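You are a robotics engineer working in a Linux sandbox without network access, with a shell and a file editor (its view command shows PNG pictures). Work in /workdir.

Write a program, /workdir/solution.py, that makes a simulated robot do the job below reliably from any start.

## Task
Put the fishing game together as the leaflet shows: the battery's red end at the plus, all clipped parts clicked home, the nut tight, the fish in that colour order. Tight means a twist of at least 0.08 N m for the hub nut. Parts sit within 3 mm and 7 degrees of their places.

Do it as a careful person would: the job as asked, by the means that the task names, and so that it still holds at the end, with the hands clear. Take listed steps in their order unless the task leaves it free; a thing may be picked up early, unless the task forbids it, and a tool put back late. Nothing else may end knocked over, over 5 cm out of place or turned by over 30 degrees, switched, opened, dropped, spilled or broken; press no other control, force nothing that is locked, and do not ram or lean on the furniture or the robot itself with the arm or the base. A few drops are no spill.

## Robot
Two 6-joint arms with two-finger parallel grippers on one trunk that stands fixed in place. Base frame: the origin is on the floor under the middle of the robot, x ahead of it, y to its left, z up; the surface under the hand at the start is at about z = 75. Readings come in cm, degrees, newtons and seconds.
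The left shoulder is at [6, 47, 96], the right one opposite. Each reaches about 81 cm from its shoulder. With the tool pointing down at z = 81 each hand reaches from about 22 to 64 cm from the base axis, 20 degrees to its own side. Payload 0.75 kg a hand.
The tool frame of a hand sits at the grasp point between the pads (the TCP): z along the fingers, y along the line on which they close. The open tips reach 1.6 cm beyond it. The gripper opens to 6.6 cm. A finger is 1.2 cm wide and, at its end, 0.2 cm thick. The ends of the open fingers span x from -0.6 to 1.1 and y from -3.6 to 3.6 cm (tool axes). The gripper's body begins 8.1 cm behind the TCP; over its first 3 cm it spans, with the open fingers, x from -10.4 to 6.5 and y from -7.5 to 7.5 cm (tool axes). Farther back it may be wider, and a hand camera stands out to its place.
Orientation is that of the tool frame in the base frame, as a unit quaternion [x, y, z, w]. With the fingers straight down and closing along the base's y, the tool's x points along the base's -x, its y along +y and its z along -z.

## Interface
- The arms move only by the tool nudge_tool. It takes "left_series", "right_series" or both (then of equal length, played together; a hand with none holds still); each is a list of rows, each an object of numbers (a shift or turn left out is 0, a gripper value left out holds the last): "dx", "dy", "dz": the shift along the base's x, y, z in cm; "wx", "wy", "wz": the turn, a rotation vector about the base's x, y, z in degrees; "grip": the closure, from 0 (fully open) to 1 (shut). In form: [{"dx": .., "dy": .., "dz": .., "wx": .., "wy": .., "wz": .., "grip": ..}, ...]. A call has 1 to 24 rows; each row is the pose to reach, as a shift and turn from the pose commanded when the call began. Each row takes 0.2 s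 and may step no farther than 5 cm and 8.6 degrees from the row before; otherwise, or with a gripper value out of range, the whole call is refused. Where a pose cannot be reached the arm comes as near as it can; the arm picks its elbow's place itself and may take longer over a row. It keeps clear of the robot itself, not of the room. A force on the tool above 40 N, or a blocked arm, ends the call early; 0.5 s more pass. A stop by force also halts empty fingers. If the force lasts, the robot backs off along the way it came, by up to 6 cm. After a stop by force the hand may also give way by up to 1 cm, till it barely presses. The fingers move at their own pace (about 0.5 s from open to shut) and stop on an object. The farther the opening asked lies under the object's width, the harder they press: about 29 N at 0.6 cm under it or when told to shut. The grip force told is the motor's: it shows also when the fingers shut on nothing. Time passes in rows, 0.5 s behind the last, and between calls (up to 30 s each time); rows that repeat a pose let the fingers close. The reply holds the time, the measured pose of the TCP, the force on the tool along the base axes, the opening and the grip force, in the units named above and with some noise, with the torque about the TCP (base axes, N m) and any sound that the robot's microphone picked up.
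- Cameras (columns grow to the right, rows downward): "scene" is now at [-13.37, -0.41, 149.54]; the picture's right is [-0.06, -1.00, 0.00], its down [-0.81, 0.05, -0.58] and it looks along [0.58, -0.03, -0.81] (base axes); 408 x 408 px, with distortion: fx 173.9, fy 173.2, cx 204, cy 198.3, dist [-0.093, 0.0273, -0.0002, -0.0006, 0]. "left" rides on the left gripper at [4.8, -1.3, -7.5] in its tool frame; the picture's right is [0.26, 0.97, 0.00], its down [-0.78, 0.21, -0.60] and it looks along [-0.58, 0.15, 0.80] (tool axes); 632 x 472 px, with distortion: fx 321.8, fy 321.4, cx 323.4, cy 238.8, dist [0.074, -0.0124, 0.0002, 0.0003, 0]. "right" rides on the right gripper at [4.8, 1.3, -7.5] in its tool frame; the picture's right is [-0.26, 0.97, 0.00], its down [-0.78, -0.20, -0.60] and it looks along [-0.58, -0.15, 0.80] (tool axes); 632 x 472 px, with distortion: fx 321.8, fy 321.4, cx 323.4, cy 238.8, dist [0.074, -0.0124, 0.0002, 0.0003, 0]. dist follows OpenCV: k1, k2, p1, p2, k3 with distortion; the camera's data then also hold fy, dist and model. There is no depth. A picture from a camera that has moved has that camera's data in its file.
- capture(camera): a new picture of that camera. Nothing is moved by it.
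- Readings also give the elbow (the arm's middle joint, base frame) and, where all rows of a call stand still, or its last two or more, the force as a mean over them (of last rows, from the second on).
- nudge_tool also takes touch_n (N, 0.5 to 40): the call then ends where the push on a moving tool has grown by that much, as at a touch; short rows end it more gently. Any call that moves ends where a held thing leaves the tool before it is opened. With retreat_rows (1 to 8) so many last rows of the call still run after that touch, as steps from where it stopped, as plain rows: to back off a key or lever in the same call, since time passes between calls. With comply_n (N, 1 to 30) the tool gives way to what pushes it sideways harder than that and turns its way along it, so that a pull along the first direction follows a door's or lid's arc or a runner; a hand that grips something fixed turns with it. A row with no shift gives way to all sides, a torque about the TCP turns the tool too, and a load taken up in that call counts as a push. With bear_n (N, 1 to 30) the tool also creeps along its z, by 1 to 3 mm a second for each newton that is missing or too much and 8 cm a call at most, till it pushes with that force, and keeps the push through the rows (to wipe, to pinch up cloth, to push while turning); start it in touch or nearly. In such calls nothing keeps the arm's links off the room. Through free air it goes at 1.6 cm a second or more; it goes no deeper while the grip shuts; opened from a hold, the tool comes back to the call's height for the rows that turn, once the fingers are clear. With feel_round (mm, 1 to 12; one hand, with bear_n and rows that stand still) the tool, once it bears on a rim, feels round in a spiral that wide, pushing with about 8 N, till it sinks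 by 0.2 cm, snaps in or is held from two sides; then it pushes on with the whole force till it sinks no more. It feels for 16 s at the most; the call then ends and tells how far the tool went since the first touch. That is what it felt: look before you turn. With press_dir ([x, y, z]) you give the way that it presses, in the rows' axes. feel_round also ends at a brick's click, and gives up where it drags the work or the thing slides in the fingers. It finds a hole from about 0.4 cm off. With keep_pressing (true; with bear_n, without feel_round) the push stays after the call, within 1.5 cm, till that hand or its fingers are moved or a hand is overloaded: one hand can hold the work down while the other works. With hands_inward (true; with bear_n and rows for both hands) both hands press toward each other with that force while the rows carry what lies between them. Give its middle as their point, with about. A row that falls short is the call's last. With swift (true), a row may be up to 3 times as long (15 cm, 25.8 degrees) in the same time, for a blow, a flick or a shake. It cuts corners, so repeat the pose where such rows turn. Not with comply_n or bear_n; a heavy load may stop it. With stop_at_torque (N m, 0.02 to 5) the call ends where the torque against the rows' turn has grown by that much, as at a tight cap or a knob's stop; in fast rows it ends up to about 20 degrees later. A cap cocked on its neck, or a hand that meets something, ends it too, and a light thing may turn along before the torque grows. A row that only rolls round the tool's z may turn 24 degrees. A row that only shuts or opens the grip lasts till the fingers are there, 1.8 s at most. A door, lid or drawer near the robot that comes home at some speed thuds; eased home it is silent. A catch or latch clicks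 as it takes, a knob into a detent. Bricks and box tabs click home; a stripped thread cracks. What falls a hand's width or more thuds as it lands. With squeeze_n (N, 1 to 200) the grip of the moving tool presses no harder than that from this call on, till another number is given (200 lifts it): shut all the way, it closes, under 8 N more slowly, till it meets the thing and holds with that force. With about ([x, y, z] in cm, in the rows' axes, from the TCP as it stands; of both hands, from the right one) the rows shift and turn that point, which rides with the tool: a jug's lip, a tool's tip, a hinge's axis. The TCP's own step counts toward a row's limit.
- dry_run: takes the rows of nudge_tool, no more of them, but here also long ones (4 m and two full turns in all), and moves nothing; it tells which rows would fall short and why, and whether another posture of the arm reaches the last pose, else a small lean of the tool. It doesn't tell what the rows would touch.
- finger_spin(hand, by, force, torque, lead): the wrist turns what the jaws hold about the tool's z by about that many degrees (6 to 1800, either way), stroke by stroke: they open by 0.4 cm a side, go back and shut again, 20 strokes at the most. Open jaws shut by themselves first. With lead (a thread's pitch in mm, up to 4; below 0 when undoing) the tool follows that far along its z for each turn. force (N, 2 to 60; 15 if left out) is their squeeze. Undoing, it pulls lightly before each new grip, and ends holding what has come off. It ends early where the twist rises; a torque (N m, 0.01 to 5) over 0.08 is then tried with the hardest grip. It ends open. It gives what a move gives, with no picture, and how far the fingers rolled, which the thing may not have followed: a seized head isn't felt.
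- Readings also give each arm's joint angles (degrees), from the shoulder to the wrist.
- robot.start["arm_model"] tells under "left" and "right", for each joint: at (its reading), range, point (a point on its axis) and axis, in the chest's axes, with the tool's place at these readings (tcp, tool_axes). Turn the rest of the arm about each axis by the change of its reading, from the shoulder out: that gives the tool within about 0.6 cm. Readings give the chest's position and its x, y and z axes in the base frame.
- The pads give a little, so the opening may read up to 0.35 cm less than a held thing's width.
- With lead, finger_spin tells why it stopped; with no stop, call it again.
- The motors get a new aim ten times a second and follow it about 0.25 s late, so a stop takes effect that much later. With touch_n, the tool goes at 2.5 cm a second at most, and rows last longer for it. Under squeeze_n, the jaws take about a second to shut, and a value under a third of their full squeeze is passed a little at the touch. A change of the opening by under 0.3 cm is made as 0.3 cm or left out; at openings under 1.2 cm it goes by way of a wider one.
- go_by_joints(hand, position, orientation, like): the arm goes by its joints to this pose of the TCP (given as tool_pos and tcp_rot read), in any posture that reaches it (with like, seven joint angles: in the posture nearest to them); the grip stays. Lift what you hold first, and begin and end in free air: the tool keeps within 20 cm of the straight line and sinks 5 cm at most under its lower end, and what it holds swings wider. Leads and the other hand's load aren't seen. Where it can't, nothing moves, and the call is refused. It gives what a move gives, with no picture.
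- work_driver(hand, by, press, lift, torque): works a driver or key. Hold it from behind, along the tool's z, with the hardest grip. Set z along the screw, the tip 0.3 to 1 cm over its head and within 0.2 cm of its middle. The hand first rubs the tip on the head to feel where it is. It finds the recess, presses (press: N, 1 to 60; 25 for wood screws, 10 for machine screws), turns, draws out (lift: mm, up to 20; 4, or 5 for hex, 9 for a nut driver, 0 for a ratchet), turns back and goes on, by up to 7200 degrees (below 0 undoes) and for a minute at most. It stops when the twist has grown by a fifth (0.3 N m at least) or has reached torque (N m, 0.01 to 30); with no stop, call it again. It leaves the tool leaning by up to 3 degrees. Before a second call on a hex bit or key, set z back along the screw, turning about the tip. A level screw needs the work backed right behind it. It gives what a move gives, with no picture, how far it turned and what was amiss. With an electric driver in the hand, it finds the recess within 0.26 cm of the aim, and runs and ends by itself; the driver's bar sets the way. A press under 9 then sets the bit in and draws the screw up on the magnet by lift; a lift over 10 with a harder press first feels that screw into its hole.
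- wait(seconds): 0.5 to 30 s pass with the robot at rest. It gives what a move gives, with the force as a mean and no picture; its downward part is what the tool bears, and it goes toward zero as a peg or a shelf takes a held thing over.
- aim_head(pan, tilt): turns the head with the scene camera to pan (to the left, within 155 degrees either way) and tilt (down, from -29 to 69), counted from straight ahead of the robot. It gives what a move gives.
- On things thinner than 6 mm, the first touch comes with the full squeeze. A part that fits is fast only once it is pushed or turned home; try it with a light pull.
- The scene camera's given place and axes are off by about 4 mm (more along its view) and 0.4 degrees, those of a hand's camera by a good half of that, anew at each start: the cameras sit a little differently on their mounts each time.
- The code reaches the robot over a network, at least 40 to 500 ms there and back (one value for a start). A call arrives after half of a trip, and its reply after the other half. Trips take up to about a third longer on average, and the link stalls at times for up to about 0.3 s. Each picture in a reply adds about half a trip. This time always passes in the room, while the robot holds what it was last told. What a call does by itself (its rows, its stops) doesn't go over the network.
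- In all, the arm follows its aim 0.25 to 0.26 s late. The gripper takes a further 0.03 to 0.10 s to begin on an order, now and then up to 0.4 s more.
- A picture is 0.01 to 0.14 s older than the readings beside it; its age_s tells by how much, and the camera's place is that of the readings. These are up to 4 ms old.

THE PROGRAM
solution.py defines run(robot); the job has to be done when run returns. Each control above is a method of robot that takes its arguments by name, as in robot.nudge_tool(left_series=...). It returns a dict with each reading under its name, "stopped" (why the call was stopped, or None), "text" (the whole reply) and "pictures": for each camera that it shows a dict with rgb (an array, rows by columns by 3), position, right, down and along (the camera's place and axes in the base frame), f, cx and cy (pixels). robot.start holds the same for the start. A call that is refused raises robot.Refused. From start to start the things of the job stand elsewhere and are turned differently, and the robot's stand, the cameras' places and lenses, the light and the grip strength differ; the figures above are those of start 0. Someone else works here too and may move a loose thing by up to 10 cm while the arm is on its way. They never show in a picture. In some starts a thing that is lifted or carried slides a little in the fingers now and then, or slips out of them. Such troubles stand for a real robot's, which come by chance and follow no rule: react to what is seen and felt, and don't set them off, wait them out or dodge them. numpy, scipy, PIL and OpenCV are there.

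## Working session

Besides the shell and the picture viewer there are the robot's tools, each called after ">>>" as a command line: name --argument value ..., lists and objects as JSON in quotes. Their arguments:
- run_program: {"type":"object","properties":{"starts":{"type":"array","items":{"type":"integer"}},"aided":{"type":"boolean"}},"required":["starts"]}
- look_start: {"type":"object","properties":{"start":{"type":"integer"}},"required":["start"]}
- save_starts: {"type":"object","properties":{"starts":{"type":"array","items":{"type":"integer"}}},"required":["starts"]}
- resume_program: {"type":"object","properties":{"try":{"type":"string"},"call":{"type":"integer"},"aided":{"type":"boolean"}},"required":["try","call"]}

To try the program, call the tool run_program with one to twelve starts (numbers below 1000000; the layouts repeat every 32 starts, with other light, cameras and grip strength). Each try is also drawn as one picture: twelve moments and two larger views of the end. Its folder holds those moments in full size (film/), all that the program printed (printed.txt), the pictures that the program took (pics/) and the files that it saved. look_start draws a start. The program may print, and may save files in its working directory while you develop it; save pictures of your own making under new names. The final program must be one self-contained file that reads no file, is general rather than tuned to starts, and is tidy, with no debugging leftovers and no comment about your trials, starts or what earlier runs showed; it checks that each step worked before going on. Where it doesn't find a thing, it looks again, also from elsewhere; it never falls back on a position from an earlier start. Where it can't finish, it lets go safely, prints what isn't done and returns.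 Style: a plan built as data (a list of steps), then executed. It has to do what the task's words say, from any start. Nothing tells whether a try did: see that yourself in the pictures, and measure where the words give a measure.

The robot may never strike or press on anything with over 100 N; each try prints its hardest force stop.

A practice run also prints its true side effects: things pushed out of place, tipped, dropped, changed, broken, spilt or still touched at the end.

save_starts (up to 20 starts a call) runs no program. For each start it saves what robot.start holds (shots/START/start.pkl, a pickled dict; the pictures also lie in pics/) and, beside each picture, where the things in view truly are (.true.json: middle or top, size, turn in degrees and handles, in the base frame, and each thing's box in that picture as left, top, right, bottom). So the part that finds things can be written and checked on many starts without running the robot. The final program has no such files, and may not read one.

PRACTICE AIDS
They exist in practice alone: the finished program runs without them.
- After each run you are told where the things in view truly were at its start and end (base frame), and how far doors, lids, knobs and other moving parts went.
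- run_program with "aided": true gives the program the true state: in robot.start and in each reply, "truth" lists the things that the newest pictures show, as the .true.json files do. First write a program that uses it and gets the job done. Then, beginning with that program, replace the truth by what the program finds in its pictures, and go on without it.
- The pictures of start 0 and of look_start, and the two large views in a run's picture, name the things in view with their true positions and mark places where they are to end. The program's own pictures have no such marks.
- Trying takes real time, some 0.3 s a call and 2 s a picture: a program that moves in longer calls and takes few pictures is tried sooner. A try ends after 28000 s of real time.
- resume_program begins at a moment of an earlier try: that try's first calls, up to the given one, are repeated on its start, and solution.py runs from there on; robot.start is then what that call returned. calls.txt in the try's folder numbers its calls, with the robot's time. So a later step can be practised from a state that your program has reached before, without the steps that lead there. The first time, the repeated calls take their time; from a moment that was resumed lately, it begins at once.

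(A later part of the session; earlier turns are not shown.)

```bash
cd /workdir; cat src/d_arm.py
```

```text
# ---------------------------------------------------------------- room to move in

class Terrain:
    """The height of everything on the table, widened by several margins."""
    CELL, CORNER, SIZE = .1, np.array([-28., -62.]), (700, 1240)
    MARGINS = .1, .4, 1.3

    def __init__(self, bodies, ground=None):
        self.heights = np.zeros(self.SIZE, np.float32) if ground is None else ground.heights.copy()
        for shape, where in bodies:
            for solid in shape.solids:
                self.add(solid, where)
        self.widened = {}

    def add(self, solid, where):
        corners = (carry(where, solid.corners)[:, :2] - self.CORNER) / self.CELL
        low = np.clip(np.floor(corners.min(0)), 0, self.SIZE).astype(int)
        high = np.clip(np.ceil(corners.max(0)) + 1, 0, self.SIZE).astype(int)
        xs, ys = (np.arange(low[k], high[k]) * self.CELL + self.CORNER[k] - where[k, 3] for k in (0, 1))
        top, bottom = np.full((len(xs), len(ys)), 99.), np.full((len(xs), len(ys)), -99.)
        for (a, b, c), d in zip(solid.planes[:, :3] @ where[:3, :3].T, solid.planes[:, 3]):
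            level = (.03 - d - a * xs[:, None] - b * ys) / (c if abs(c) > 1e-4 else 1e-4)
            top, bottom = (np.minimum(top, level), bottom) if c > -1e-4 else (top, np.maximum(bottom, level))
        patch = self.heights[low[0]:high[0], low[1]:high[1]]
        np.maximum(patch, np.where(top >= bottom, top + where[2, 3] - .03, 0), out=patch)

    def height(self, points, level=None):
        if level is not None and level not in self.widened:
            across = 2 * round(self.MARGINS[level] / self.CELL) + 1
            self.widened[level] = cv2.dilate(self.heights, cv2.getStructuringElement(cv2.MORPH_ELLIPSE, (across,) * 2))
        cells = np.clip((points[..., :2] - self.CORNER) / self.CELL + .5, 0, np.subtract(self.SIZE, 1)).astype(int)
        return (self.heights if level is None else self.widened[level])[cells[..., 0], cells[..., 1]]

    def headroom(self, poses, points, level):
        points = carry(poses, points)
        return (points[..., 2] - self.height(points, level)).min(-1)

    def hand_room(self, poses, opening, extra=0):
        """How far the hand is above what lies under it; extra widens the margins."""
        parts = zip(hand_points(round(opening, 1)), (0, .3, 1))
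        return np.min([self.headroom(poses, points, int(np.clip(level + extra, 0, 2))) - spare
                       for level, (points, spare) in enumerate(parts)], 0)


# ---------------------------------------------------------------- the arms

UPPER_ARM, FOREARM, HAND = np.array([5.955, 0, 30]), 30., 20.
LONGEST = norm(UPPER_ARM) + FOREARM
JOINT_RANGE = np.array([(-170, 170), (-95, 67), (26, 170), (-160, 160), (12, 119), (-169, 169)]) * DEG
CAMERA_MOUNTS = {1: twisted(np.array([4.77, -1.27, -7.5, -.544, -.419, 1.264])),
                 -1: twisted(np.array([4.77, 1.27, -7.52, -.449, -.583, 1.76]))}
# How far the joints' zeros, the shoulder and the camera's mount may be off at first.
ERROR_SPREAD = np.r_[np.array([1, 1, 1, 3, 3, 3]) * DEG, 2, 2, 1, np.array([.6, .6, 3]) * DEG,
                     .2, .2, .5, np.array([.2, .2, .2]) * DEG]
STIFFNESS = np.array([1.3, 4, 4, 1.3, 1.3, 1.3]) * 100 / DEG
FINE_JOINTS = [1, 3, 4, 5]


def about(axis, angles):
    out = np.zeros(np.shape(angles) + (3, 3))
    a, b = (axis + 1) % 3, (axis + 2) % 3
    out[..., axis, axis] = 1
    out[..., a, a] = out[..., b, b] = np.cos(angles)
    out[..., b, a] = np.sin(angles)
    out[..., a, b] = -out[..., b, a]
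    return out


def forward(q):
    """The tool's pose, seen from the shoulder."""
    q = np.moveaxis(q, -1, 0)
    upper = about(2, q[0]) @ about(1, q[1])
    fore = upper @ about(1, q[2] - np.pi / 2)
    hand = fore @ about(0, q[3]) @ about(1, q[4]) @ about(0, q[5])
    return pose(upper @ UPPER_ARM + fore[..., 0] * FOREARM + hand[..., 0] * HAND, hand @ about(1, np.pi / 2))


def backward(tool):
    """Joint angles for tool poses seen from the shoulder; the elbow is straight where they are out of reach."""
    wrist = tool[..., :3, 3] - HAND * tool[..., :3, 2]
    a, b, c = norm(UPPER_ARM), FOREARM, np.minimum(norm(wrist), LONGEST - 1e-6)
    rise = np.arctan2(wrist[..., 2], norm(wrist[..., :2])) + np.arccos(np.clip((a * a + c * c - b * b) / (2 * a * c), -1, 1))
    crook = np.arctan2(UPPER_ARM[0], UPPER_ARM[2])
    q0, q1 = np.arctan2(wrist[..., 1], wrist[..., 0]), np.pi / 2 - rise - crook
    q2 = np.pi - np.arccos(np.clip((a * a + b * b - c * c) / (2 * a * b), -1, 1)) + crook
    w = about(1, np.pi / 2 - q1 - q2) @ about(2, -q0) @ tool[..., :3, :3] @ about(1, -np.pi / 2)
    return np.stack([q0, q1, q2, np.arctan2(w[..., 1, 0], -w[..., 2, 0]), np.arccos(np.clip(w[..., 0, 0], -1, 1)),
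                     np.arctan2(w[..., 0, 1], w[..., 0, 2])], -1)


def slopes_of(q):
    """The tool's shift and turn for each joint's turn, a row for each joint."""
    return gap(forward(q + 1e-5 * np.eye(6)), forward(q)) / 1e-5


def in_range(q):
    return ((q > JOINT_RANGE[:, 0]) & (q < JOINT_RANGE[:, 1])).all(-1)


def lag(q, direction):
    """How far the soft joints stay behind their command: by weight, and by friction against their direction."""
    slope = q[..., 1] + q[..., 2] - np.pi / 2
    elbow = (UPPER_ARM[0] * np.cos(q[..., 1]) + UPPER_ARM[2] * np.sin(q[..., 1])) / 30
    fore = np.cos(slope)
    hand = (fore * np.cos(q[..., 4]) - np.sin(slope) * np.cos(q[..., 3]) * np.sin(q[..., 4])) / 3
    shoulder, nothing = 3 * elbow + 2 * fore + hand, np.zeros_like(fore)
    roll = -fore * np.sin(q[..., 3]) * np.sin(q[..., 4]) / 3
    bend = (fore * np.cos(q[..., 3]) * np.cos(q[..., 4]) - np.sin(slope) * np.sin(q[..., 4])) / 3
    weight = np.stack([nothing, .47 + .232 * shoulder, .28 * (2 * fore + hand), 2 * roll, 1.35 * bend, nothing], -1)
    friction = np.array([.28, .06, .36, .09, .05, .33]) + shoulder[..., None] * np.array([0, .155, 0, 0, 0, 0])
    return (friction * direction - weight) * DEG


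def tool_rotation(yaw, lean=0., sway=0.):
    """Fingers down with the camera toward the robot, then leaning away from the camera, sideways, and turned."""
    return about(2, yaw) @ about(1, -lean) @ about(0, sway) @ np.diag([-1., 1, -1])


class Arm:
    """One arm: where its hand truly is in the work frame, and how to get it somewhere."""

    def __init__(self, robot, name, stand):
        self.robot, self.name = robot, name
        self.side = 1 if name == 'left' else -1
        self.shoulder = np.array([6, 47 * self.side, 96.])
        self.stand = stand @ pose(self.shoulder)
        self.set_errors(np.zeros(18))
        self.sightings, self.biases, self.tint = [], [np.zeros(3)], np.zeros(3, np.float32)
        self.read(robot.start)
        self.load = self.work = None
        self.anchor()

    def set_errors(self, errors):
        self.errors = errors
        self.frame = self.stand @ twisted(errors[6:12])
        self.mount = CAMERA_MOUNTS[self.side] @ twisted(errors[12:])

    def follow_base(self, where):
        """The base was seen at this pose, where the work frame has to have it at its origin."""
        self.stand = inverse(where) @ self.stand
        self.set_errors(self.errors)

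    def read(self, reply):
        """Join the rounded readings of the joints and of the tool's pose."""
        self.reply, self.opening = reply, reply[self.name + '_width']
        self.told = pose(reply[self.name + '_tool_pos'] - self.shoulder,
                         Rotation.from_quat(reply[self.name + '_tcp_rot']).as_matrix())
        joints = np.delete(reply[self.name + '_joint angles'], 2) * DEG * [-self.side, 1, 1, -self.side, 1, -self.side]
        weights = np.repeat([.07, .7], 3)
        slopes = slopes_of(joints) * weights
        joints += np.linalg.solve(slopes @ slopes.T + np.eye(6), slopes @ (gap(self.told, forward(joints)) * weights))
        self.angles = backward(shifted(forward(joints), -np.median(self.biases[-15:], 0)))

    def tool_at(self, angles):
        return self.frame @ forward(angles + self.errors[:6])

    def angles_for(self, tool):
        return backward(inverse(self.frame) @ tool) - self.errors[:6]

    @property
    def tool(self):
        return self.tool_at(self.angles)

    @property
    def tuned(self):
        return len(self.sightings) > 6

    def call(self, control, **arguments):
        try:
            self.read(getattr(self.robot, control)(**arguments))
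        except self.robot.Refused as refusal:
            raise Trouble(f'{control} was refused: {refusal}') from None
        if self.work and any(sound in self.reply.get('heard', '') for sound in ('snap', 'click')):
            self.work.clicked = True
        return self.reply

    def follow(self, path, opening=None, free=True, extra=0, **options):
        """Send the joints along a path of rows, each commanded ahead by their lag. free: it ends without touch."""
        directions, last = [], self.angles
        for angles in path:
            moving = abs(angles - last) > .03 * DEG
            self.direction = np.where(moving, np.sign(angles - last), self.direction)
            last = np.where(moving, angles, last)
            directions.append(self.direction)
        arrived = self.send(path + lag(path, np.array(directions)) + extra, opening, **options)
        if arrived and free:
            self.rebase(self.doubt)
        return arrived

    def bend(self, angles, point):
        """How far the command has to lead the joints for each newton straight down at a point of the tool."""
        slopes = slopes_of(angles)
        return -(slopes[:, :3] + np.cross(slopes[:, 3:], forward(angles)[:3, :3] @ point)) @ self.frame[2, :3] / STIFFNESS

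    def press(self, goal, force, point=PAD):
        """Go to a tool pose and push straight down there, with so many newtons at a point of the tool."""
        path = self.line(goal, .25)
        forces = np.r_[np.zeros(len(path)), np.linspace(0, force, int(force / 5) + 2)[1:], force]
        path = path[np.minimum(np.arange(len(forces)), len(path) - 1)]
        return self.follow(path, free=False, extra=np.outer(forces, self.bend(path[-1], point)))

    def relax(self, opening=None, **options):
        """Command the pose that the hand has, so that it neither pushes nor creeps."""
        self.direction = np.zeros(6)
        self.send([self.angles + lag(self.angles, 0)], opening, **options)

    def anchor(self):
        """Relax by an absolute command, after which the command is known exactly."""
        self.direction = np.zeros(6)
        self.rebase()
        tool, self.doubt = forward(self.aim), .35
        self.call('go_by_joints', hand=self.name, like=self.reply[self.name + '_joint angles'],
                  position=(tool[:3, 3] + self.shoulder + np.median(self.biases[-15:], 0)).tolist(),
                  orientation=Rotation.from_matrix(tool[:3, :3]).as_quat().tolist())

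    def send(self, aims, opening=None, **options):
        """Command these joint angles row by row; False if the arm fell short or made a stop that was asked for."""
        corners = np.array([self.aim, *aims])
        steps = gap(forward(corners[1:]), forward(corners[:-1]))
        counts = np.maximum(norm(steps[:, :3]) / 4.5, norm(steps[:, 3:]) / (8 * DEG)).astype(int) + 1
        aims = np.concatenate([np.linspace(a, b, count + 1)[1:] for a, b, count in zip(corners, corners[1:], counts)])
        for first in range(0, len(aims), 24):
            steps = gap(forward(aims[first:first + 24]), forward(self.aim)) / np.repeat([1, DEG], 3)
            rows = [dict(zip(('dx', 'dy', 'dz', 'wx', 'wy', 'wz'), step)) for step in steps.tolist()]
            if opening is not None:
                rows = [dict(row, grip=float(np.clip(1 - opening / WIDEST, 0, 1))) for row in rows]
            self.call('nudge_tool', **{self.name + '_series': rows}, **options)
            self.aim = aims[first + len(rows) - 1]
            stopped = self.reply['stopped']
            if stopped or 'out of reach' in self.reply['text']:
                print('  STOP', stopped, [l for l in self.reply['text'].splitlines() if 'reach' in l], file=LOG)
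                self.anchor()
                if stopped and not options.keys() & {'stop_at_torque', 'touch_n'}:
                    raise Trouble(f'the {self.name} arm {stopped}')
                return False
        return True

    def miss(self, goal, point):
        """From a point that rides with the tool to where it would be with the tool at the goal."""
        return (carry(goal, point[None]) - carry(self.tool, point[None]))[0]

    def line(self, goal, step):
        """Rows straight to a tool pose."""
        start = self.tool
        shift, twist = goal[:3, 3] - start[:3, 3], turn_vector(goal[:3, :3] @ start[:3, :3].T)
        count = int(max(norm(shift) / step, norm(twist) / (5 * DEG)) + .99) or 1
        return self.angles_for(np.array([shifted(spun(start, twist * k / count), shift * k / count)
                                         for k in range(1, count + 1)]))

    def glide(self, goal, step=1., opening=None, **options):
        return self.follow(self.line(goal, step), opening, **options)

    def fine_turns(self, angles, point, shift, roll=0.):
        """The turns of the joints that shift a point of the tool and roll it. Only the shoulder's pitch and the
        wrist take part: the other joints stick and jump, so they are left at rest."""
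        tool, slopes = self.tool_at(angles), slopes_of(angles + self.errors[:6])[FINE_JOINTS]
        shifts, turns = slopes[:, :3] @ self.frame[:3, :3].T, slopes[:, 3:] @ self.frame[:3, :3].T
        out = np.zeros(6)
        out[FINE_JOINTS] = np.linalg.solve(np.c_[shifts + np.cross(turns, tool[:3, :3] @ point), turns @ tool[:3, 2]].T,
                                           np.r_[shift, roll])
        return out

    def inch(self, goal, point, way=Z, **options):
        """Bring a point of the tool exactly to where the goal has it: first across this way, then along it."""
        path, end, drop = [self.angles], carry(goal, point[None])[0], self.miss(goal, point) @ way
        for share in np.linspace(1, 0, int(abs(drop) / .25) + 2)[1:]:
            tool = self.tool_at(path[-1])
            shift = end - share * drop * way - carry(tool, point[None])[0]
            path.append(path[-1] + self.fine_turns(path[-1], point, shift, gap(goal, tool)[3:] @ tool[:3, 2]))
        self.direction[[0, 2]] = 0
        return self.follow(np.array(path[1:]), **options)

    def rub(self, shift, point):
        """Shift a point of the tool slowly, and keep the push that it has."""
        self.send(self.aim + np.linspace(0, self.fine_turns(self.angles, point, shift), 4)[1:])

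    def approach(self, goal, point):
        """Come down to a tool pose in steps that get finer."""
        self.glide(shifted(goal, .7 * Z), .5)
        for height in (.3, 0):
            self.inch(shifted(goal, height * Z), point)

    def grip(self, opening, **options):
        """Move the fingers while the arm rests."""
        if self.direction.any():
            self.relax(opening, **options)
        self.send([self.aim], opening, **options)

    def twist(self):
        """The mean torque that the wrist bears against a clockwise turn about the vertical, with its own friction."""
        torques = [self.call('wait', seconds=.5)[self.name + '_torque'] for _ in range(2)]
        print([round(t @ self.told[:3, 2] / self.told[2, 2], 2) for t in torques], end='', file=LOG)
        return np.mean(torques, 0) @ self.told[:3, 2] / self.told[2, 2]

    def rebase(self, share=1):
        """The joints tell where the command stands: believe them by this share, and less so the next time."""
        told = self.angles + lag(self.angles, self.direction)
        self.aim = told if share == 1 else self.aim + share * (told - self.aim)
        self.doubt = max(share / (1 + share), .35)

    def paced(self, corners, stride=3.5):
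        """Rows along a line through these joint angles, easing in and out."""
        corners = np.array(corners)
        shares = np.linspace(0, len(corners) - 1, 20 * len(corners))

        def along(at):
            return np.stack([np.interp(at, np.arange(len(corners)), column) for column in corners.T], -1)

        tools = forward(along(shares))
        turns = Rotation.from_matrix(tools[1:, :3, :3] @ tools[:-1, :3, :3].transpose(0, 2, 1)).magnitude()
        effort = np.maximum(norm(np.diff(tools[:, :3, 3], axis=0)) / stride, turns / (6.3 * DEG))
        effort = np.r_[0, np.cumsum(effort + 1e-9)]
        count = int(effort[-1] + 2.5)
        speeds = np.minimum(np.minimum(np.arange(1, count + 1) / 1.5, np.arange(count, 0, -1) / 2.5), 1)
        return along(np.interp(np.cumsum(speeds) / speeds.sum() * effort[-1], effort, shares))

    def raised(self, angles, height):
        """The same hand higher up, drawn in as far as the reach demands."""
        tool = shifted(forward(angles), Z * height)
        wrist = tool[:3, 3] - HAND * tool[:3, 2]
        excess = norm(wrist[:2]) - np.sqrt(max((LONGEST - 1) ** 2 - wrist[2] ** 2, 1))
        return backward(shifted(tool, -max(excess, 0) * unit(wrist * [1, 1, 0]))) if height else angles

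    def travel(self, goal, terrain, load=None, opening=None):
        """Go to these joint angles over everything in the way; load: points of a held thing in the tool frame."""
        def clear(angles):
            tools = self.tool_at(angles)
            room = np.minimum(*(terrain.hand_room(tools, width, 2) for width in (self.opening, opening or self.opening)))
            return (room if load is None else np.minimum(room, terrain.headroom(tools, load, 2))).min() > 1.2

        lifts = [next((h for h in range(12) if clear(self.raised(end, h))), 12) for end in (self.angles, goal)]
        for extra in (0, 1.5, 3, 5, 8, 12, 18):
            tops = [self.raised(end, lift + extra) for end, lift in zip((self.angles, goal), lifts)]
            if clear(np.linspace(*tops, 40)):
                break
        path = self.paced([self.angles, *tops, goal])
        if not (self.follow(path, opening) or self.follow(self.paced([self.angles, tops[1], goal]), opening)):
            raise Trouble(f'the {self.name} arm does not get where it should')

    def picture(self):
        shot = self.robot.capture(camera=self.name)['pictures'][self.name]
        told = shifted(camera_pose(shot), -self.shoulder) @ inverse(CAMERA_MOUNTS[self.side])
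        if angle_between(told[:3, 2], self.told[:3, 2]) < .15 * DEG:
            self.biases.append(self.told[:3, 3] - told[:3, 3])
        view = View(shot, None, self.tint)
        self.angles = backward(told)
        view.arm, view.angles = self, self.angles
        self.place(view)
        view.where, placed = self.mount, view.where
        for side, span in itertools.product((1, -1), zip(FINGER[:-1, 0], FINGER[1:, 0])):
            corners = [(x, side * y, z) for z in span for x, y in itertools.product(*finger_section(z, self.opening))]
            outline = cv2.convexHull(view.project(np.array(corners)).clip(-4000, 4000).astype(np.int32))
            cv2.fillConvexPoly(view.open, outline, 0)
        view.open, view.where = cv2.erode(view.open, np.ones((7, 7), np.uint8)), placed
        return view

    def place(self, view):
        view.where = self.tool_at(view.angles) @ self.mount

    def sight(self, view, fit):
        """Take in where a picture showed the base, and work out the arm's errors anew."""
        information = fit.firmness @ np.linalg.inv(np.eye(6) + leeway(.02, .03) @ fit.firmness)
        values, vectors = np.linalg.eigh(information)
        self.sightings.append((view.angles, view.where, fit.where, (vectors * np.sqrt(values.clip(0))).T))
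        angles, assumed, seen, roots = map(np.array, zip(*self.sightings))

        def misfits(errors):
            self.set_errors(errors)
            expected = assumed @ inverse(self.tool_at(angles) @ self.mount)
            return np.r_[(roots @ gap(expected, seen)[..., None]).ravel(), errors / ERROR_SPREAD]

        for loss in ('linear', 'cauchy')[len(angles) > 6:][:1]:
            result = least_squares(misfits, self.errors, x_scale=ERROR_SPREAD, loss=loss, f_scale=3, max_nfev=8)
        self.set_errors(result.x)
        self.place(view)
        return result

    def viewpoint(self, target, yaw, lean, distance, terrain, sway=0):
        """Joint angles for looking at the target, as nearly as can be from the side asked for."""
        offsets = np.array(list(itertools.product(range(-90, 91, 15), range(-30, 51, 8), (1, .85, 1.15, 1.35, 1.6))))
        tools = pose(rotation=tool_rotation(yaw + offsets[:, 0] * DEG, lean + offsets[:, 1] * DEG, sway))
        cameras = tools @ self.mount
        sight = unit(cameras[:, :3, :3] @ [0, -.3, 1])
        tools = shifted(tools, target - cameras[:, :3, 3] - distance * offsets[:, 2:] * sight)
        angles = self.angles_for(tools)
        cost = (offsets[:, 0] / 30) ** 2 + (offsets[:, 1] / 15) ** 2 + (np.log(offsets[:, 2]) / .2) ** 2
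        for k in np.argsort(cost):
            if in_range(angles[k]) and terrain.hand_room(tools[k], WIDEST, 2) > 1.5:
                return angles[k]
        return None

    def bearing(self, point):
        """The direction in which the arm reaches toward a point."""
        offset = point - self.frame[:3, 3]
        return np.arctan2(offset[1], offset[0])
```

```bash
cd /workdir; cat src/e_parts.py src/ef_finding.py
```

```text
# ---------------------------------------------------------------- the parts, and how they can be held

Grips = namedtuple('Grips', 'tools widths costs')


def grips(*families):
    """Tool poses in a part's frame. A family: points between the pads (best first), closing line, width, leans."""
    found = []
    for points, closing, width, leans in families:
        for (rank, point), lean, sign in itertools.product(enumerate(points), leans, (1, -1)):
            approach = turn(closing * lean * DEG) @ -Z
            rotation = np.c_[np.cross(sign * closing, approach), sign * closing, approach]
            found.append((pose(point - rotation @ PAD, rotation), width, .4 * rank))
    return Grips(*map(np.array, zip(*found)))


# How a part is spotted: its paints, the first being that of the patch which gives it away; how far along its z that
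# patch lies, and its radius; the tilts (in degrees) at which it lies; how far it may lean; how many guesses to keep
# for each of these; and changes of pose that leave its bulk much the same.
Marks = namedtuple('Marks', 'paints middle radius lies leans guesses twins')


def turns_about(axis, degrees, point=np.zeros(3)):
    rotations = about(axis, np.array(degrees) * DEG)
    return pose(point - rotations @ point, rotations)


ITSELF, END_FOR_END = turns_about(1, [0]), turns_about(1, [0, 180])
UPRIGHT, LYING = 0 * Y, 90 * Y


class Kind:
    """A sort of part. fold: how many turns about its z leave it alike, 0 for a round part; rests: the tilts at which
    it can be set down."""

    def __init__(self, name, shape, fold, rests, marks, grips):
        self.name, self.shape, self.fold, self.marks, self.grips = name, shape, fold, marks, grips
        self.round, self.mark = not fold, marks.middle * Z
        self.span = norm(shape.corners - self.mark).max()
        self.turns = turns_about(2, [0] if fold else range(0, 360, 15))
        self.rests = [self.resting(turn(tilt * DEG)) for tilt in rests]
        self.points = shape.points[::len(shape.points) // 150 + 1]

    def resting(self, rotation):
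        return pose(-Z * (self.shape.corners @ rotation[2]).min(), rotation)

    def plain(self, where):
        """Of the poses that look the same, a round part's with its y level, another's that is turned least."""
        axis = where[:3, 2]
        if self.fold:
            alike = where @ turns_about(2, range(0, 360, 360 // self.fold))
            return alike[alike[:, 0, 0].argmax()]
        if abs(axis[2]) > .995:
            return where
        level = unit(np.cross(Z, axis))
        return pose(where[:3, 3], np.c_[np.cross(level, axis), level, axis])

    def unlikeness(self, poses, other):
        """The angle by which poses differ from another."""
        return angle_between(poses[..., :3, 2], other[:3, 2]) if self.round else norm(gap(poses, other)[..., 3:])


ANY_LEAN, HALF_LEANS, SIDE_LEANS = range(-180, 180, 10), range(0, 181, 10), range(40, 141, 10)
KINDS = {kind.name: kind for kind in [
    Kind('battery', BATTERY, 0, [LYING], Marks((RED, BLACK), 1.65, .8, [LYING], 40, 1, ITSELF),
         grips(([0 * Z], Y, 1.4, SIDE_LEANS))),
    Kind('motor', MOTOR, 1, [UPRIGHT, LYING, -LYING],
         Marks((STEEL, CREAM), -.45, 1.4, [UPRIGHT, 162 * X], 180, 2, turns_about(1, [0, 90, 180, 270], -.455 * Z)),
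         grips(([(0, .5, -.3), (0, .9, -.1)], X, 2.2, ANY_LEAN), ([(0, 0, -.55), (0, 0, -.3)], Y, 4, ANY_LEAN))),
    Kind('cog', COG, 0, [UPRIGHT, LYING], Marks((ORANGE,), -.15, 1, [UPRIGHT, 86 * Y], 180, 1, END_FOR_END),
         grips(([-.2 * Z, -.05 * Z, .1 * Z, -.4 * Z], Y, 2.4, HALF_LEANS))),
    Kind('housing', HOUSING, 1, [UPRIGHT, 90 * X],
         Marks((GREEN, LIME), 0, 3, [UPRIGHT, 180 * X, 90 * X], 45, 3, turns_about(2, [0, 180])),
         grips(([(0, 0, .1), (0, 0, .5), (0, 1.4, .2), (0, -1.4, .2)], X, 5.9, ANY_LEAN))),
    Kind('turntable', TURNTABLE, 9, [UPRIGHT], Marks((TEAL,), -.6, 7, [UPRIGHT], 25, 1, turns_about(2, range(0, 40, 8))),
         grips(*[([.8 * Z], heading(a * DEG), 3.2, range(0, 51, 10)) for a in range(0, 360, 15)])),
    Kind('nut', NUT, 0, [UPRIGHT, LYING], Marks((WHITE,), .1, 1.2, [UPRIGHT, 86 * Y], 180, 1, END_FOR_END),
         grips(([.2 * Z, .4 * Z], Y, 2.6, HALF_LEANS))),
    *[Kind(f'{name} fish', fish_shape(paint), 0, [UPRIGHT, LYING],
           Marks((paint,), .3, 1.3, [UPRIGHT, 86 * Y], 180, 1, END_FOR_END), grips(([.6 * Z, 1.1 * Z], Y, 2.6, HALF_LEANS)))
      for name, paint in (('red', RED), ('yellow', YELLOW), ('white', WHITE))],
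    Kind('rod', ROD, 0, [LYING], Marks((ORANGE,), -5.5, 1.2, [LYING], 20, 1, shifted(np.eye(4), np.outer([-1, 0, 1], Z))),
         grips(([-5.35 * Z], Y, 1.2, SIDE_LEANS))),
]}


class Part:
    """One part: where it is, how well the pictures agreed with that, and the step that has put it in place."""

    def __init__(self, kind, where, score):
        self.kind, self.where, self.score = kind, where, score
        self.placed, self.clicked = None, False

    @property
    def body(self):
        return self.kind.shape, self.where

    @property
    def place(self):
        return self.where[:3, 3]

    def sits(self, goal):
        return norm(self.place - goal[:3, 3]) < .3 and self.kind.unlikeness(self.where, goal) < 7 * DEG


# ---------------------------------------------------------------- choosing arm, grip and way

Leg = namedtuple('Leg', 'arm tool width stop')
REGRIP_COST, TIP_ROOM = 4, .12


def opened(width, play):
    return min(width + 2 * play, WIDEST)


def way_out(tool):
    """Upward, as nearly as the pads allow."""
    return unit(Z - tool[:3, 1] * tool[2, 1])


def strain(arm, tools):
    """How awkward these tool poses are for the arm; infinite where it can't take them and rise from them."""
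    low, high = arm.angles_for(tools), arm.angles_for(shifted(tools, 4 * Z))
    slack = np.minimum(low - JOINT_RANGE[:, 0], JOINT_RANGE[:, 1] - low)
    cost = (np.clip(1 - slack / (np.array([20, 10, 14, 70, 20, 40]) * DEG), 0, None) ** 2).sum(-1) * 2
    return np.where(in_range(low) & in_range(high), cost, np.inf)


def holds(arms, kind, grips, where, terrain, play, least=TIP_ROOM):
    """For each arm and grip: the cost of holding a part at this pose, and the tool pose that costs least."""
    tools = kind.plain(where) @ kind.turns[:, None] @ grips.tools
    tilt, sway = angle_between(tools[..., :3, 2], -Z), abs(tools[..., 2, 1])
    costs = np.full((len(arms), *tilt.shape), np.inf)
    chosen = (tilt < 75 * DEG) & (sway < .7)
    for cost, arm in zip(costs, arms):
        cost[chosen] = strain(arm, tools[chosen])
    costs += (tilt / (30 * DEG)) ** 2 + (sway / .4) ** 2 + grips.costs
    for width in np.unique(grips.widths):
        chosen = np.isfinite(costs).any(0) & (grips.widths == width)
        bare, fair, ample = (terrain.hand_room(tools[chosen], opened(width, play), extra) for extra in (-1, 0, 1))
        costs[:, chosen] += np.where(bare < least, np.inf, (ample < TIP_ROOM) * 1.5 + (fair < TIP_ROOM) * 6)
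    best = costs.argmin(1)
    return costs.min(1).ravel(), tools[best, np.arange(best.shape[1])].reshape(-1, 4, 4)


def stopovers(kind, terrain, count=10):
    """Poses in which a part can be set down on level places of the table, the board and the base, spread far apart."""
    spots = np.stack(np.meshgrid(np.arange(-13, 12.), np.arange(-43, 44.), [0]), -1).reshape(-1, 3)
    spots[:, 2] = terrain.height(spots)
    spots = spots[abs(spots[:, 2:] - [0, BOARD_TOP, BASE_TOP]).min(1) < .08]
    footprint = np.r_[kind.points, kind.shape.inner, kind.shape.scatter(.3, .8)]
    for rest in kind.rests:
        for attitude in turns_about(2, range(0, 360, 360 if kind.round and rest[2, 2] > .99 else 30)) @ rest:
            free = spots[(abs(terrain.height(spots[:, None] + carry(attitude, footprint), 0) - spots[:, 2:]) < .08).all(1)]
            apart = np.full(len(free), 7.)
            for _ in range(count):
                if len(free) and apart.max() > 3:
                    spot = free[np.argmax(apart - .01 * norm(free - [-5.5, -3, BASE_TOP]))]
                    apart = np.minimum(apart, norm(free - spot))
                    yield shifted(attitude, spot)


def choose_leg(arms, part, goal, terrain):
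    """How to take the part next, and where to set it down if it can't go to its goal in one grip."""
    kind = part.kind
    taking, tools = holds(arms, kind, kind.grips, part.where, terrain, .4)
    direct = onward = 1.5 * holds(arms, kind, kind.grips, goal, terrain, .25)[0]
    if (taking + direct).min() > taking.min() + direct.min() + REGRIP_COST or np.isinf(taking + direct).all():
        stops = list(stopovers(kind, terrain))
        halting = np.array([holds(arms, kind, kind.grips, stop, terrain, .4)[0] for stop in stops] + [direct + np.inf])
        for _ in range(3):
            by_stop = halting + (halting + onward).min(1)[:, None] + REGRIP_COST
            onward = np.minimum(direct, by_stop.min(0))
    best = (taking + onward).argmin()
    if np.isinf(taking[best] + onward[best]):
        raise Trouble(f'no grip gets the {kind.name} to its place')
    arm, grip = divmod(best, len(kind.grips.widths))
    stop = stops[by_stop[:, best].argmin()] if onward[best] < direct[best] else None
    print('leg', kind.name, arms[arm].name, 'cost', round(taking[best], 1), round(onward[best], 1), 'tilt', round(angle_between(tools[best][:3, 2], -Z) / DEG), None if stop is None else (stop[:3, 3].round(1), stop[:3, 2].round(1)), file=LOG)
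    return Leg(arms[arm], tools[best], kind.grips.widths[grip], stop)


# ---------------------------------------------------------------- finding the parts

SURE = .45
FLOOR = Shape(BOARD.solids[:2] + BASE.solids, spacing=5)
BARE = Terrain([(FLOOR, np.eye(4))])


def votes(views, low, high, cell, paints):
    """For each cell of a box and each paint: how well the views, the near and steep ones most, show that paint there."""
    cells = np.stack(np.meshgrid(*[np.arange(a, b, cell) for a, b in zip(low, high)], indexing='ij'), -1)
    flat = cells.reshape(-1, 3)
    total, weight = np.zeros((len(flat), len(paints)), np.float32), np.full((len(flat), 1), .25, np.float32)
    for view in views:
        pixels, sight = view.project(flat), view.where[:3, 3] - flat
        seen = np.flatnonzero(view.shows(pixels) & (norm(sight) < 45))
        column, row = (pixels[seen] + .5).astype(int).T
        share = (np.minimum(25 / norm(sight[seen]), 1.2) ** 2 * unit(sight[seen])[:, 2].clip(0))[:, None]
        features = view.features(view.image[row, column])[:, None]
        total[seen] += share * likeness(features, list(paints)) * unlike_wood(features)
        weight[seen] += share
    return cells, (total / weight).reshape(*cells.shape[:3], -1)


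def patches(cells, vote, radius):
    """The places where a vote stands out in a circle of about this radius, the clearest first."""
    size = radius / (cells[1, 0, 0, 0] - cells[0, 0, 0, 0])
    inner, outer = (gaussian_filter(vote, (k * size, k * size, 1.2), mode='nearest') for k in (.5, 1.5))
    relief = inner - outer
    peaks = (relief == maximum_filter(relief, (2 * int(size) + 1, 2 * int(size) + 1, 99))) & (relief > .07)
    return cells[peaks][np.argsort(-relief[peaks])]


def best_views(views, point, count):
    """Near views that show the point, from directions that differ."""
    views = [view for view in views if view.shows(view.project(point + .8 * np.r_[np.eye(3), -np.eye(3)])).all()]
    sights = np.array([view.where[:3, 3] - point for view in views]).reshape(-1, 3)
    merits, chosen = unit(sights)[:, 2].clip(0, .75) / norm(sights) ** 2, []
    while len(chosen) < min(count, len(views)):
        chosen.append(merits.argmax())
        merits *= np.minimum(angle_between(sights, sights[chosen[-1]]) / (35 * DEG), 1) ** 2 - 1e-6
    return [views[k] for k in chosen]


def guesses(kind, spot, views, ground):
    """Poses in which the part fills the room that has its colours and no more, for each way in which it can lie or
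    lean. It lies no lower than on the bare board and no higher than on the ground with all that stands there."""
    marks, rng = kind.marks, np.random.default_rng(0)
    cell, reach = max(.2, kind.span / 40), np.array([kind.span + 2, kind.span + 2, 4.5])
    grid = np.pad(votes(views, spot - reach, spot + reach, cell, marks.paints)[1].max(-1), 1)
    inner, shell = kind.shape.inner, kind.shape.scatter(.1, .6)
    strides = .4 + .12 * kind.shape.size * (kind.span > 5)

    def rises(poses):
        return [-terrain.headroom(poses, kind.points, None) for terrain in (BARE, ground)]

    def filling(poses, points):
        index = ((carry(poses, points) - spot + reach) / cell + 1.5).astype(int).clip(0, np.subtract(grid.shape, 1))
        return grid[index[..., 0], index[..., 1], index[..., 2]].mean(-1)

    def search(attitudes, count, axes):
        poses = pose(spot + rng.normal(size=(len(attitudes), 3)) * [.3, .3, 1] - attitudes @ kind.mark, attitudes)
        for scale, spare in ((1, 3), (.7, 2), (.5, 1), (.3, 1), (.15, 1), (0, 1)):
            poses = shifted(poses, np.clip(0, *rises(poses))[:, None] * Z)
            merits = filling(poses, inner) - .7 * filling(poses, shell)
            poses, kept = poses[np.argsort(-merits)], []
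            while len(poses) and len(kept) < count * spare:
                kept.append(poses[0])
                poses = poses[kind.unlikeness(poses, poses[0]) > 35 * DEG]
            twists = rng.normal(size=(50, 6)) * scale * (np.arange(50) > 0)[:, None]
            marked = np.array(kept)[:, None] @ shifted(np.eye(4), kind.mark + twists[:, :3] * strides)
            turns = Rotation.from_rotvec(twists[:, 3:] * axes * min(.3, .5 / kind.span)).as_matrix()
            poses = (pose(marked[..., :3, 3], turns @ marked[..., :3, :3]) @ pose(-kind.mark)).reshape(-1, 4, 4)
        return [(merits.max(), where) for where in kept]

    yaws = about(2, np.arange(0, 360, 3) * DEG)
    found = [guess for tilt in marks.lies for guess in search(yaws @ turn(tilt * DEG), marks.guesses, Z)]
    attitudes = Rotation.random(6000, 0).as_matrix()
    leaning = abs(angle_between(attitudes[:, :, 2], Z) - norm(marks.lies[0]) * DEG) < marks.leans * DEG
    found += search(attitudes[leaning][:400 * marks.guesses], 2 * marks.guesses, 1)
    least = max(.6 * max(merit for merit, _ in found), .12)
    for where in [where @ twin for merit, where in found if merit > least for twin in marks.twins]:
        lowest, highest = rises(where)
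        for rise in np.linspace(lowest, highest, min(int((highest - lowest) / .5 + 1.5), 4)):
            yield shifted(where, rise * Z)


def fill(shape, where, views, others=()):
    """How well the pixels on which the shape should show have its paints."""
    total = count = 0
    for view in views:
        pixels = view.project(carry(where, shape.inner))
        pixels = pixels[view.shows(pixels)]
        rays, eye = view.rays(pixels), view.where[:3, 3]
        depth, paint, _ = cast([(shape, where)], eye, rays)
        shown = (paint >= 0) & (depth < cast(others, eye, rays)[0])
        if shown.any():
            features = view.features(view.colours(pixels[shown]))
            total += likeness(features, paint[shown]) @ unlike_wood(features)
            count += shown.sum()
    return total / (count + 5)


def sighting(kind, starts, views, others):
    """The best fit from these first guesses, and from poses about it if it leaves a doubt. Its score also tells how
    well the colours agree, and that the part does not reach into what it lies on."""
    spread, rng = leeway([.4, .4, .15], np.array([8, 8, 12]) * min(1, 3 / kind.span)), np.random.default_rng(0)

    def merit(fit):
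        return fit.score / (1 + 10 * FLOOR.contains(carry(fit.where, kind.points), -.25).mean())

    fits, score = [], 0
    for _ in range(3):
        rough = [fit_pose(kind.shape, where, views, spread, (7, 4) if kind.span < 5 else (16, 8, 4), most=80) for where in starts]
        fits += [fit_pose(kind.shape, fit.where, views, spread, (5, 3, 3), others) for fit in sorted(rough, key=merit)[-3:]]
        best, before = max(fits, key=merit), score
        score = merit(best) * fill(kind.shape, best.where, views, others)
        if not max(.12, before + .02) < score < SURE + .05:
            break
        twists = rng.normal(size=(16, 6)) * np.repeat([.1, min(.4, .8 / kind.span)], 3)
        starts = [best.where @ twin @ twisted(twist) for twist, twin in zip(twists, itertools.cycle(kind.marks.twins))]
    return Part(kind, kind.plain(best.where), score * min(.5 + len(views) / 6, 1))


def overlap(a, b):
    """Whether two (shape, pose) pairs take up the same room."""
    def within(one, other):
        return other[0].contains(carry(inverse(other[1]) @ one[1], one[0].inner)).mean()
    return max(within(a, b), within(b, a)) > .12


def on_table(places, margin=0):
    return (places[..., 0] > TABLE_EDGE - margin) & ~CLUTTER.contains(places, -margin)


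def pick(sightings, wanted, known, least):
    """The best sightings, no more of a kind than wanted and none in the room of another."""
    found, wanted = [], list(wanted)
    for one in sorted(sightings, key=lambda one: -one.score):
        if one.score > least and one.kind in wanted and not any(overlap(one.body, other.body) for other in known + found):
            wanted.remove(one.kind)
            found.append(one)
    return found


def sightings(wanted, views, low, high, fixed, known):
    """Where these kinds of parts may be in a box of the work frame. known: the other parts."""
    kinds = sorted(dict.fromkeys(wanted), key=lambda kind: -kind.span)
    paints = sorted({kind.marks.paints[0] for kind in kinds})
    cells, vote = votes(views, low, high, .5, paints)
    ground, seen = Terrain(fixed + [part.body for part in known]), []
    vote *= ((cells[..., 2] > BARE.height(cells)) & (cells[..., 2] < ground.height(cells, 2) + 3.5))[..., None]
    for kind in kinds:
        spots = patches(cells, vote[..., paints.index(kind.marks.paints[0])], kind.marks.radius)
        tried = 0
        for spot in spots[on_table(spots, .5)]:
            sure = pick(seen, wanted, known, SURE)
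            if tried == 10 or [one.kind for one in sure].count(kind) == wanted.count(kind):
                break
            seeing = best_views(views, spot, 6)
            taken = any(one.kind.shape.contains(carry(inverse(one.where), spot[None]), .3) for one in known + sure
                        if one.kind.marks.paints[0] in (*kind.marks.paints, WHITE, STEEL))
            starts = [] if taken or not seeing else list(guesses(kind, spot, seeing, ground))
            if starts:
                seen.append(sighting(kind, starts, seeing[:4], fixed + [one.body for one in known + sure]))
                tried += 1
    return [one for one in seen if on_table(one.place)]
```

```bash
cd /workdir; cat src/f_bench.py
```

```text
# ---------------------------------------------------------------- the bench

PARKED = np.array([0, -25, 95, 0, 100, 0]) * DEG
# Looks: x and y of the target, turn from the arm's bearing, lean, sway, distance. The left arm mirrors the first set.
BASE_LOOKS = [(0, -3, -40, 0, 0, 30), (0, -6, 15, -15, 0, 26), (-2, -4, 70, 0, 15, 23), (-4, -4, 125, -20, 0, 22),
              (0, -4, 30, 25, -15, 22), (2, 0, -20, 30, 15, 25), (-4, -3, -75, 15, -15, 21),
              (-6, -2, -125, -15, 0, 22), (-10, -4, -40, -35, 0, 22)]
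SIDE_LOOKS = {'right': [(-13, -22, -45, -10, 0, 25), (-14, -36, -20, -10, 0, 24), (-8, -30, -15, -10, 0, 23),
                        (3, -34, -80, -40, 0, 23), (22, -33, 35, -40, 0, 22), (2, -38, 100, 20, 0, 30)],
              'left': [(-18, 6, -10, -10, 0, 30), (-16, 12, -40, -10, 0, 24), (-8, 40, -100, 15, 0, 29),
                       (-14, 28, 30, -20, 0, 22), (0, 30, 65, -40, 0, 25), (-16, 20, 90, -10, 0, 22)]}
# Turn, lean and sway of the looks round one thing.
ROUND_LOOKS = [(-60, 0, -15), (0, -20, 0), (60, 0, 15)]
FICKLE = 'cog', 'nut', 'motor'
UNKNOWN = Shape([box((-18, 28), (-55, 50), (0, 6), WOOD)], 20)
TABLE_TOP = np.array([-20, -54, 0]), np.array([32, 54, 9])


def find_base(shot):
    """The robot's pose in the work frame, roughly, from a picture of the head's camera."""
    view = View(shot, camera_pose(shot))
    xs, ys = np.arange(10, 90, .5), np.arange(-45, 45, .5)
    plane = np.stack(np.meshgrid(xs, ys, [75 + BASE_TOP], indexing='ij'), -1)[:, :, 0]
    features = view.features(view.colours(view.project(plane)))
    blue, label = likeness(features, BLUE), likeness(features, LABEL)
    patch = np.stack(np.meshgrid(*[np.arange(-20, 20.1, .5)] * 2, [0], indexing='ij'), -1)[:, :, 0]
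    best = (.45, None)
    for yaw in np.arange(-30, 31, 3) * DEG:
        local = patch @ turn(Z * yaw)
        inside, near = ((abs(local[..., :2]) < half).all(-1) for half in ([10.4, 13.5], [14, 17]))
        sticker = (abs(local[..., :2] - [-5.5, -9]) < [1.5, 3.5]).all(-1)
        score = (cv2.filter2D(blue, -1, inside / inside.sum() - (near & ~inside) / (near & ~inside).sum())
                 + cv2.filter2D(label, -1, .2 * sticker / sticker.sum()))
        row, column = np.unravel_index(score.argmax(), score.shape)
        if score.max() > best[0]:
            best = score.max(), inverse(pose((xs[row], ys[column], 75), turn(Z * yaw)))
    return best[1]


class Bench:
    """The two arms, and what they know of the things on the table."""

    def __init__(self, robot, wanted):
        self.robot, self.wanted, self.parts = robot, wanted, []
        stand = self.find_stand()
        self.arms = [Arm(robot, name, stand) for name in ('right', 'left')]
        self.fixed = [(BOARD, np.eye(4)), (BASE, np.eye(4)), (FITTINGS, np.eye(4))]
        self.ground = Terrain(self.fixed + [(CLUTTER, np.eye(4)), (PLATFORM, stand)])

    def find_stand(self):
        """Where the robot stands. If the base is not seen at once, the arms make way and the head looks about."""
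        stand = find_base(self.robot.start['pictures']['scene'])
        for pan, tilt in ((0, 52), (15, 45), (-15, 45), (0, 62)):
            if stand is not None:
                break
            for name in ('right', 'left'):
                arm = Arm(self.robot, name, np.eye(4))
                arm.follow(arm.paced([arm.angles, PARKED]))
            self.robot.aim_head(pan=pan, tilt=tilt)
            stand = find_base(self.robot.capture(camera='scene')['pictures']['scene'])
        if stand is None:
            raise Trouble('the base of the game is not to be seen')
        return stand

    def terrain(self, without=None):
        return Terrain([part.body for part in self.parts if part is not without], self.ground)

    def cover(self):
        """The terrain, with room for the parts that have not been found."""
        return Terrain([(UNKNOWN, np.eye(4))] * bool(self.missing()), self.terrain())

    def missing(self):
        return list((Counter(self.wanted) - Counter(part.kind for part in self.parts)).elements())

    def around(self, part):
        """What may hide the part or lie behind it."""
        return self.fixed + [other.body for other in self.parts if other is not part and norm(other.place - part.place) < 14]

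    def park(self, arm):
        if abs(arm.angles - PARKED).max() > 3 * DEG:
            arm.travel(PARKED, self.cover())

    def make_way(self, arm):
        self.park(self.arms[arm is self.arms[0]])

    def look(self, arm, looks, height=2):
        """Take pictures, one for each look that the arm can reach."""
        self.make_way(arm)
        terrain = self.cover()
        for x, y, yaw, lean, sway, distance in looks:
            target = np.array([x, y, height])
            angles = arm.viewpoint(target, arm.bearing(target) + yaw * DEG, lean * DEG, distance, terrain, sway * DEG)
            if angles is not None:
                arm.travel(angles, terrain)
                yield arm.picture()

    def look_round(self, point, distance):
        arm = min(self.arms, key=lambda arm: norm(arm.frame[:3, 3] - point))
        return list(self.look(arm, [(*point[:2], *look, distance) for look in ROUND_LOOKS], point[2]))

    def check_base(self, view):
        """Tune the arm's errors on the base, as far as the picture shows it."""
        count = len(view.arm.sightings)
        spread, reaches = ((leeway(4, 5), (60, 30, 15, 8, 4, 3)) if count < 3 else
                           (leeway(1.5, 2), (30, 15, 8, 4, 3)) if count < 7 else (leeway(.5, .8), (8, 4, 3)))
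        fit = fit_pose(BASE, np.eye(4), [view], spread, reaches, self.fixed[::2], 500)
        print(view.arm.name[0], round(fit.score, 2), end='; ', file=LOG)
        if fit.score > .2:
            view.arm.sight(view, fit)

    def find_tint(self, arm, views):
        """A camera's colour cast, by the board's wood."""
        pixels = np.stack(np.meshgrid(np.arange(10., 630, 20), np.arange(10., 470, 20)), -1).reshape(-1, 2)
        samples = [view.colours(pixels)[view.shows(pixels) & (paint == WOOD)] for view in views
                   for _, paint, _ in [cast(self.fixed, view.where[:3, 3], view.rays(pixels))]]
        arm.tint[:2] = np.median(colour_features(np.concatenate(samples)), 0)[:2] - [.165, -.33]

    def survey(self, turn_by):
        """Pictures of the whole table. They also tune an arm that has not seen enough of the base yet."""
        views = []
        for arm in self.arms:
            mirror = np.array([1, 0, -1, 1, -1, 1] if arm.name == 'left' else [1] * 6)
            looks = np.r_[BASE_LOOKS * mirror, SIDE_LOOKS[arm.name]] + [0, 0, turn_by, 0, 0, 0]
            tuning, own = not arm.tuned, []
            for view in self.look(arm, looks):
                own.append(view)
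                if tuning:
                    self.check_base(view)
            if tuning and arm.tuned:
                for view in own:
                    arm.place(view)
                self.find_tint(arm, own)
            views += own * arm.tuned
        return views

    def look_closer(self, one):
        """What close pictures show at and about a part that was sighted."""
        mark, reach = carry(one.where, one.kind.mark[None])[0], np.array([one.kind.marks.radius + 3] * 2 + [4])
        views = self.look_round(mark, 15 + one.kind.span)
        near = sightings(self.missing(), views, mark - reach, mark + reach, self.fixed, self.parts)
        if views and not any(other.kind is one.kind and other.score > SURE for other in near):
            near.append(sighting(one.kind, [one.where], views, self.around(one)))
        print('closer', one.kind.name, one.place.round(1), round(one.score, 2), len(views), [(p.kind.name, p.place.round(1).tolist(), round(float(p.score), 2)) for p in near if p.score > .15], file=LOG)
        DEBUG('closer', one, views)
        return near

    def spot(self, views, low, high):
        """Add the missing parts that these views show in a box. Doubtful and small ones get a closer look first."""
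        seen, likely = sightings(self.missing(), views, low, high, self.fixed, self.parts), []
        self.parts += [one for one in pick(seen, self.missing(), self.parts, SURE) if one.kind.name not in FICKLE]
        for _ in range(3):
            for one in pick(seen, self.missing(), self.parts, .15):
                if pick([one], self.missing(), self.parts, 0):
                    near = self.look_closer(one)
                    self.parts += pick(near, self.missing(), self.parts, SURE)
                    seen, likely = [other for other in seen if norm(other.place - one.place) > 2], likely + near
        self.parts += pick(likely, self.missing(), self.parts, .27)
        DEBUG('stock', self, views)

    def take_stock(self, kinds, near=None):
        """Find the missing parts of these kinds: about where one was last, then all over the table, and again from
        elsewhere."""
        if near is not None:
            near = np.r_[near[:2], 2]
            self.spot(self.look_round(near, 32), np.maximum(near - 14, TABLE_TOP[0]), np.minimum(near + 14, TABLE_TOP[1]))
        for turn_by in (0, 35, -35):
            if set(kinds) & set(self.missing()) or not all(arm.tuned for arm in self.arms):
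                self.spot(self.survey(turn_by), *TABLE_TOP)
        if not all(arm.tuned for arm in self.arms):
            raise Trouble('the hand cameras do not see the base')
```

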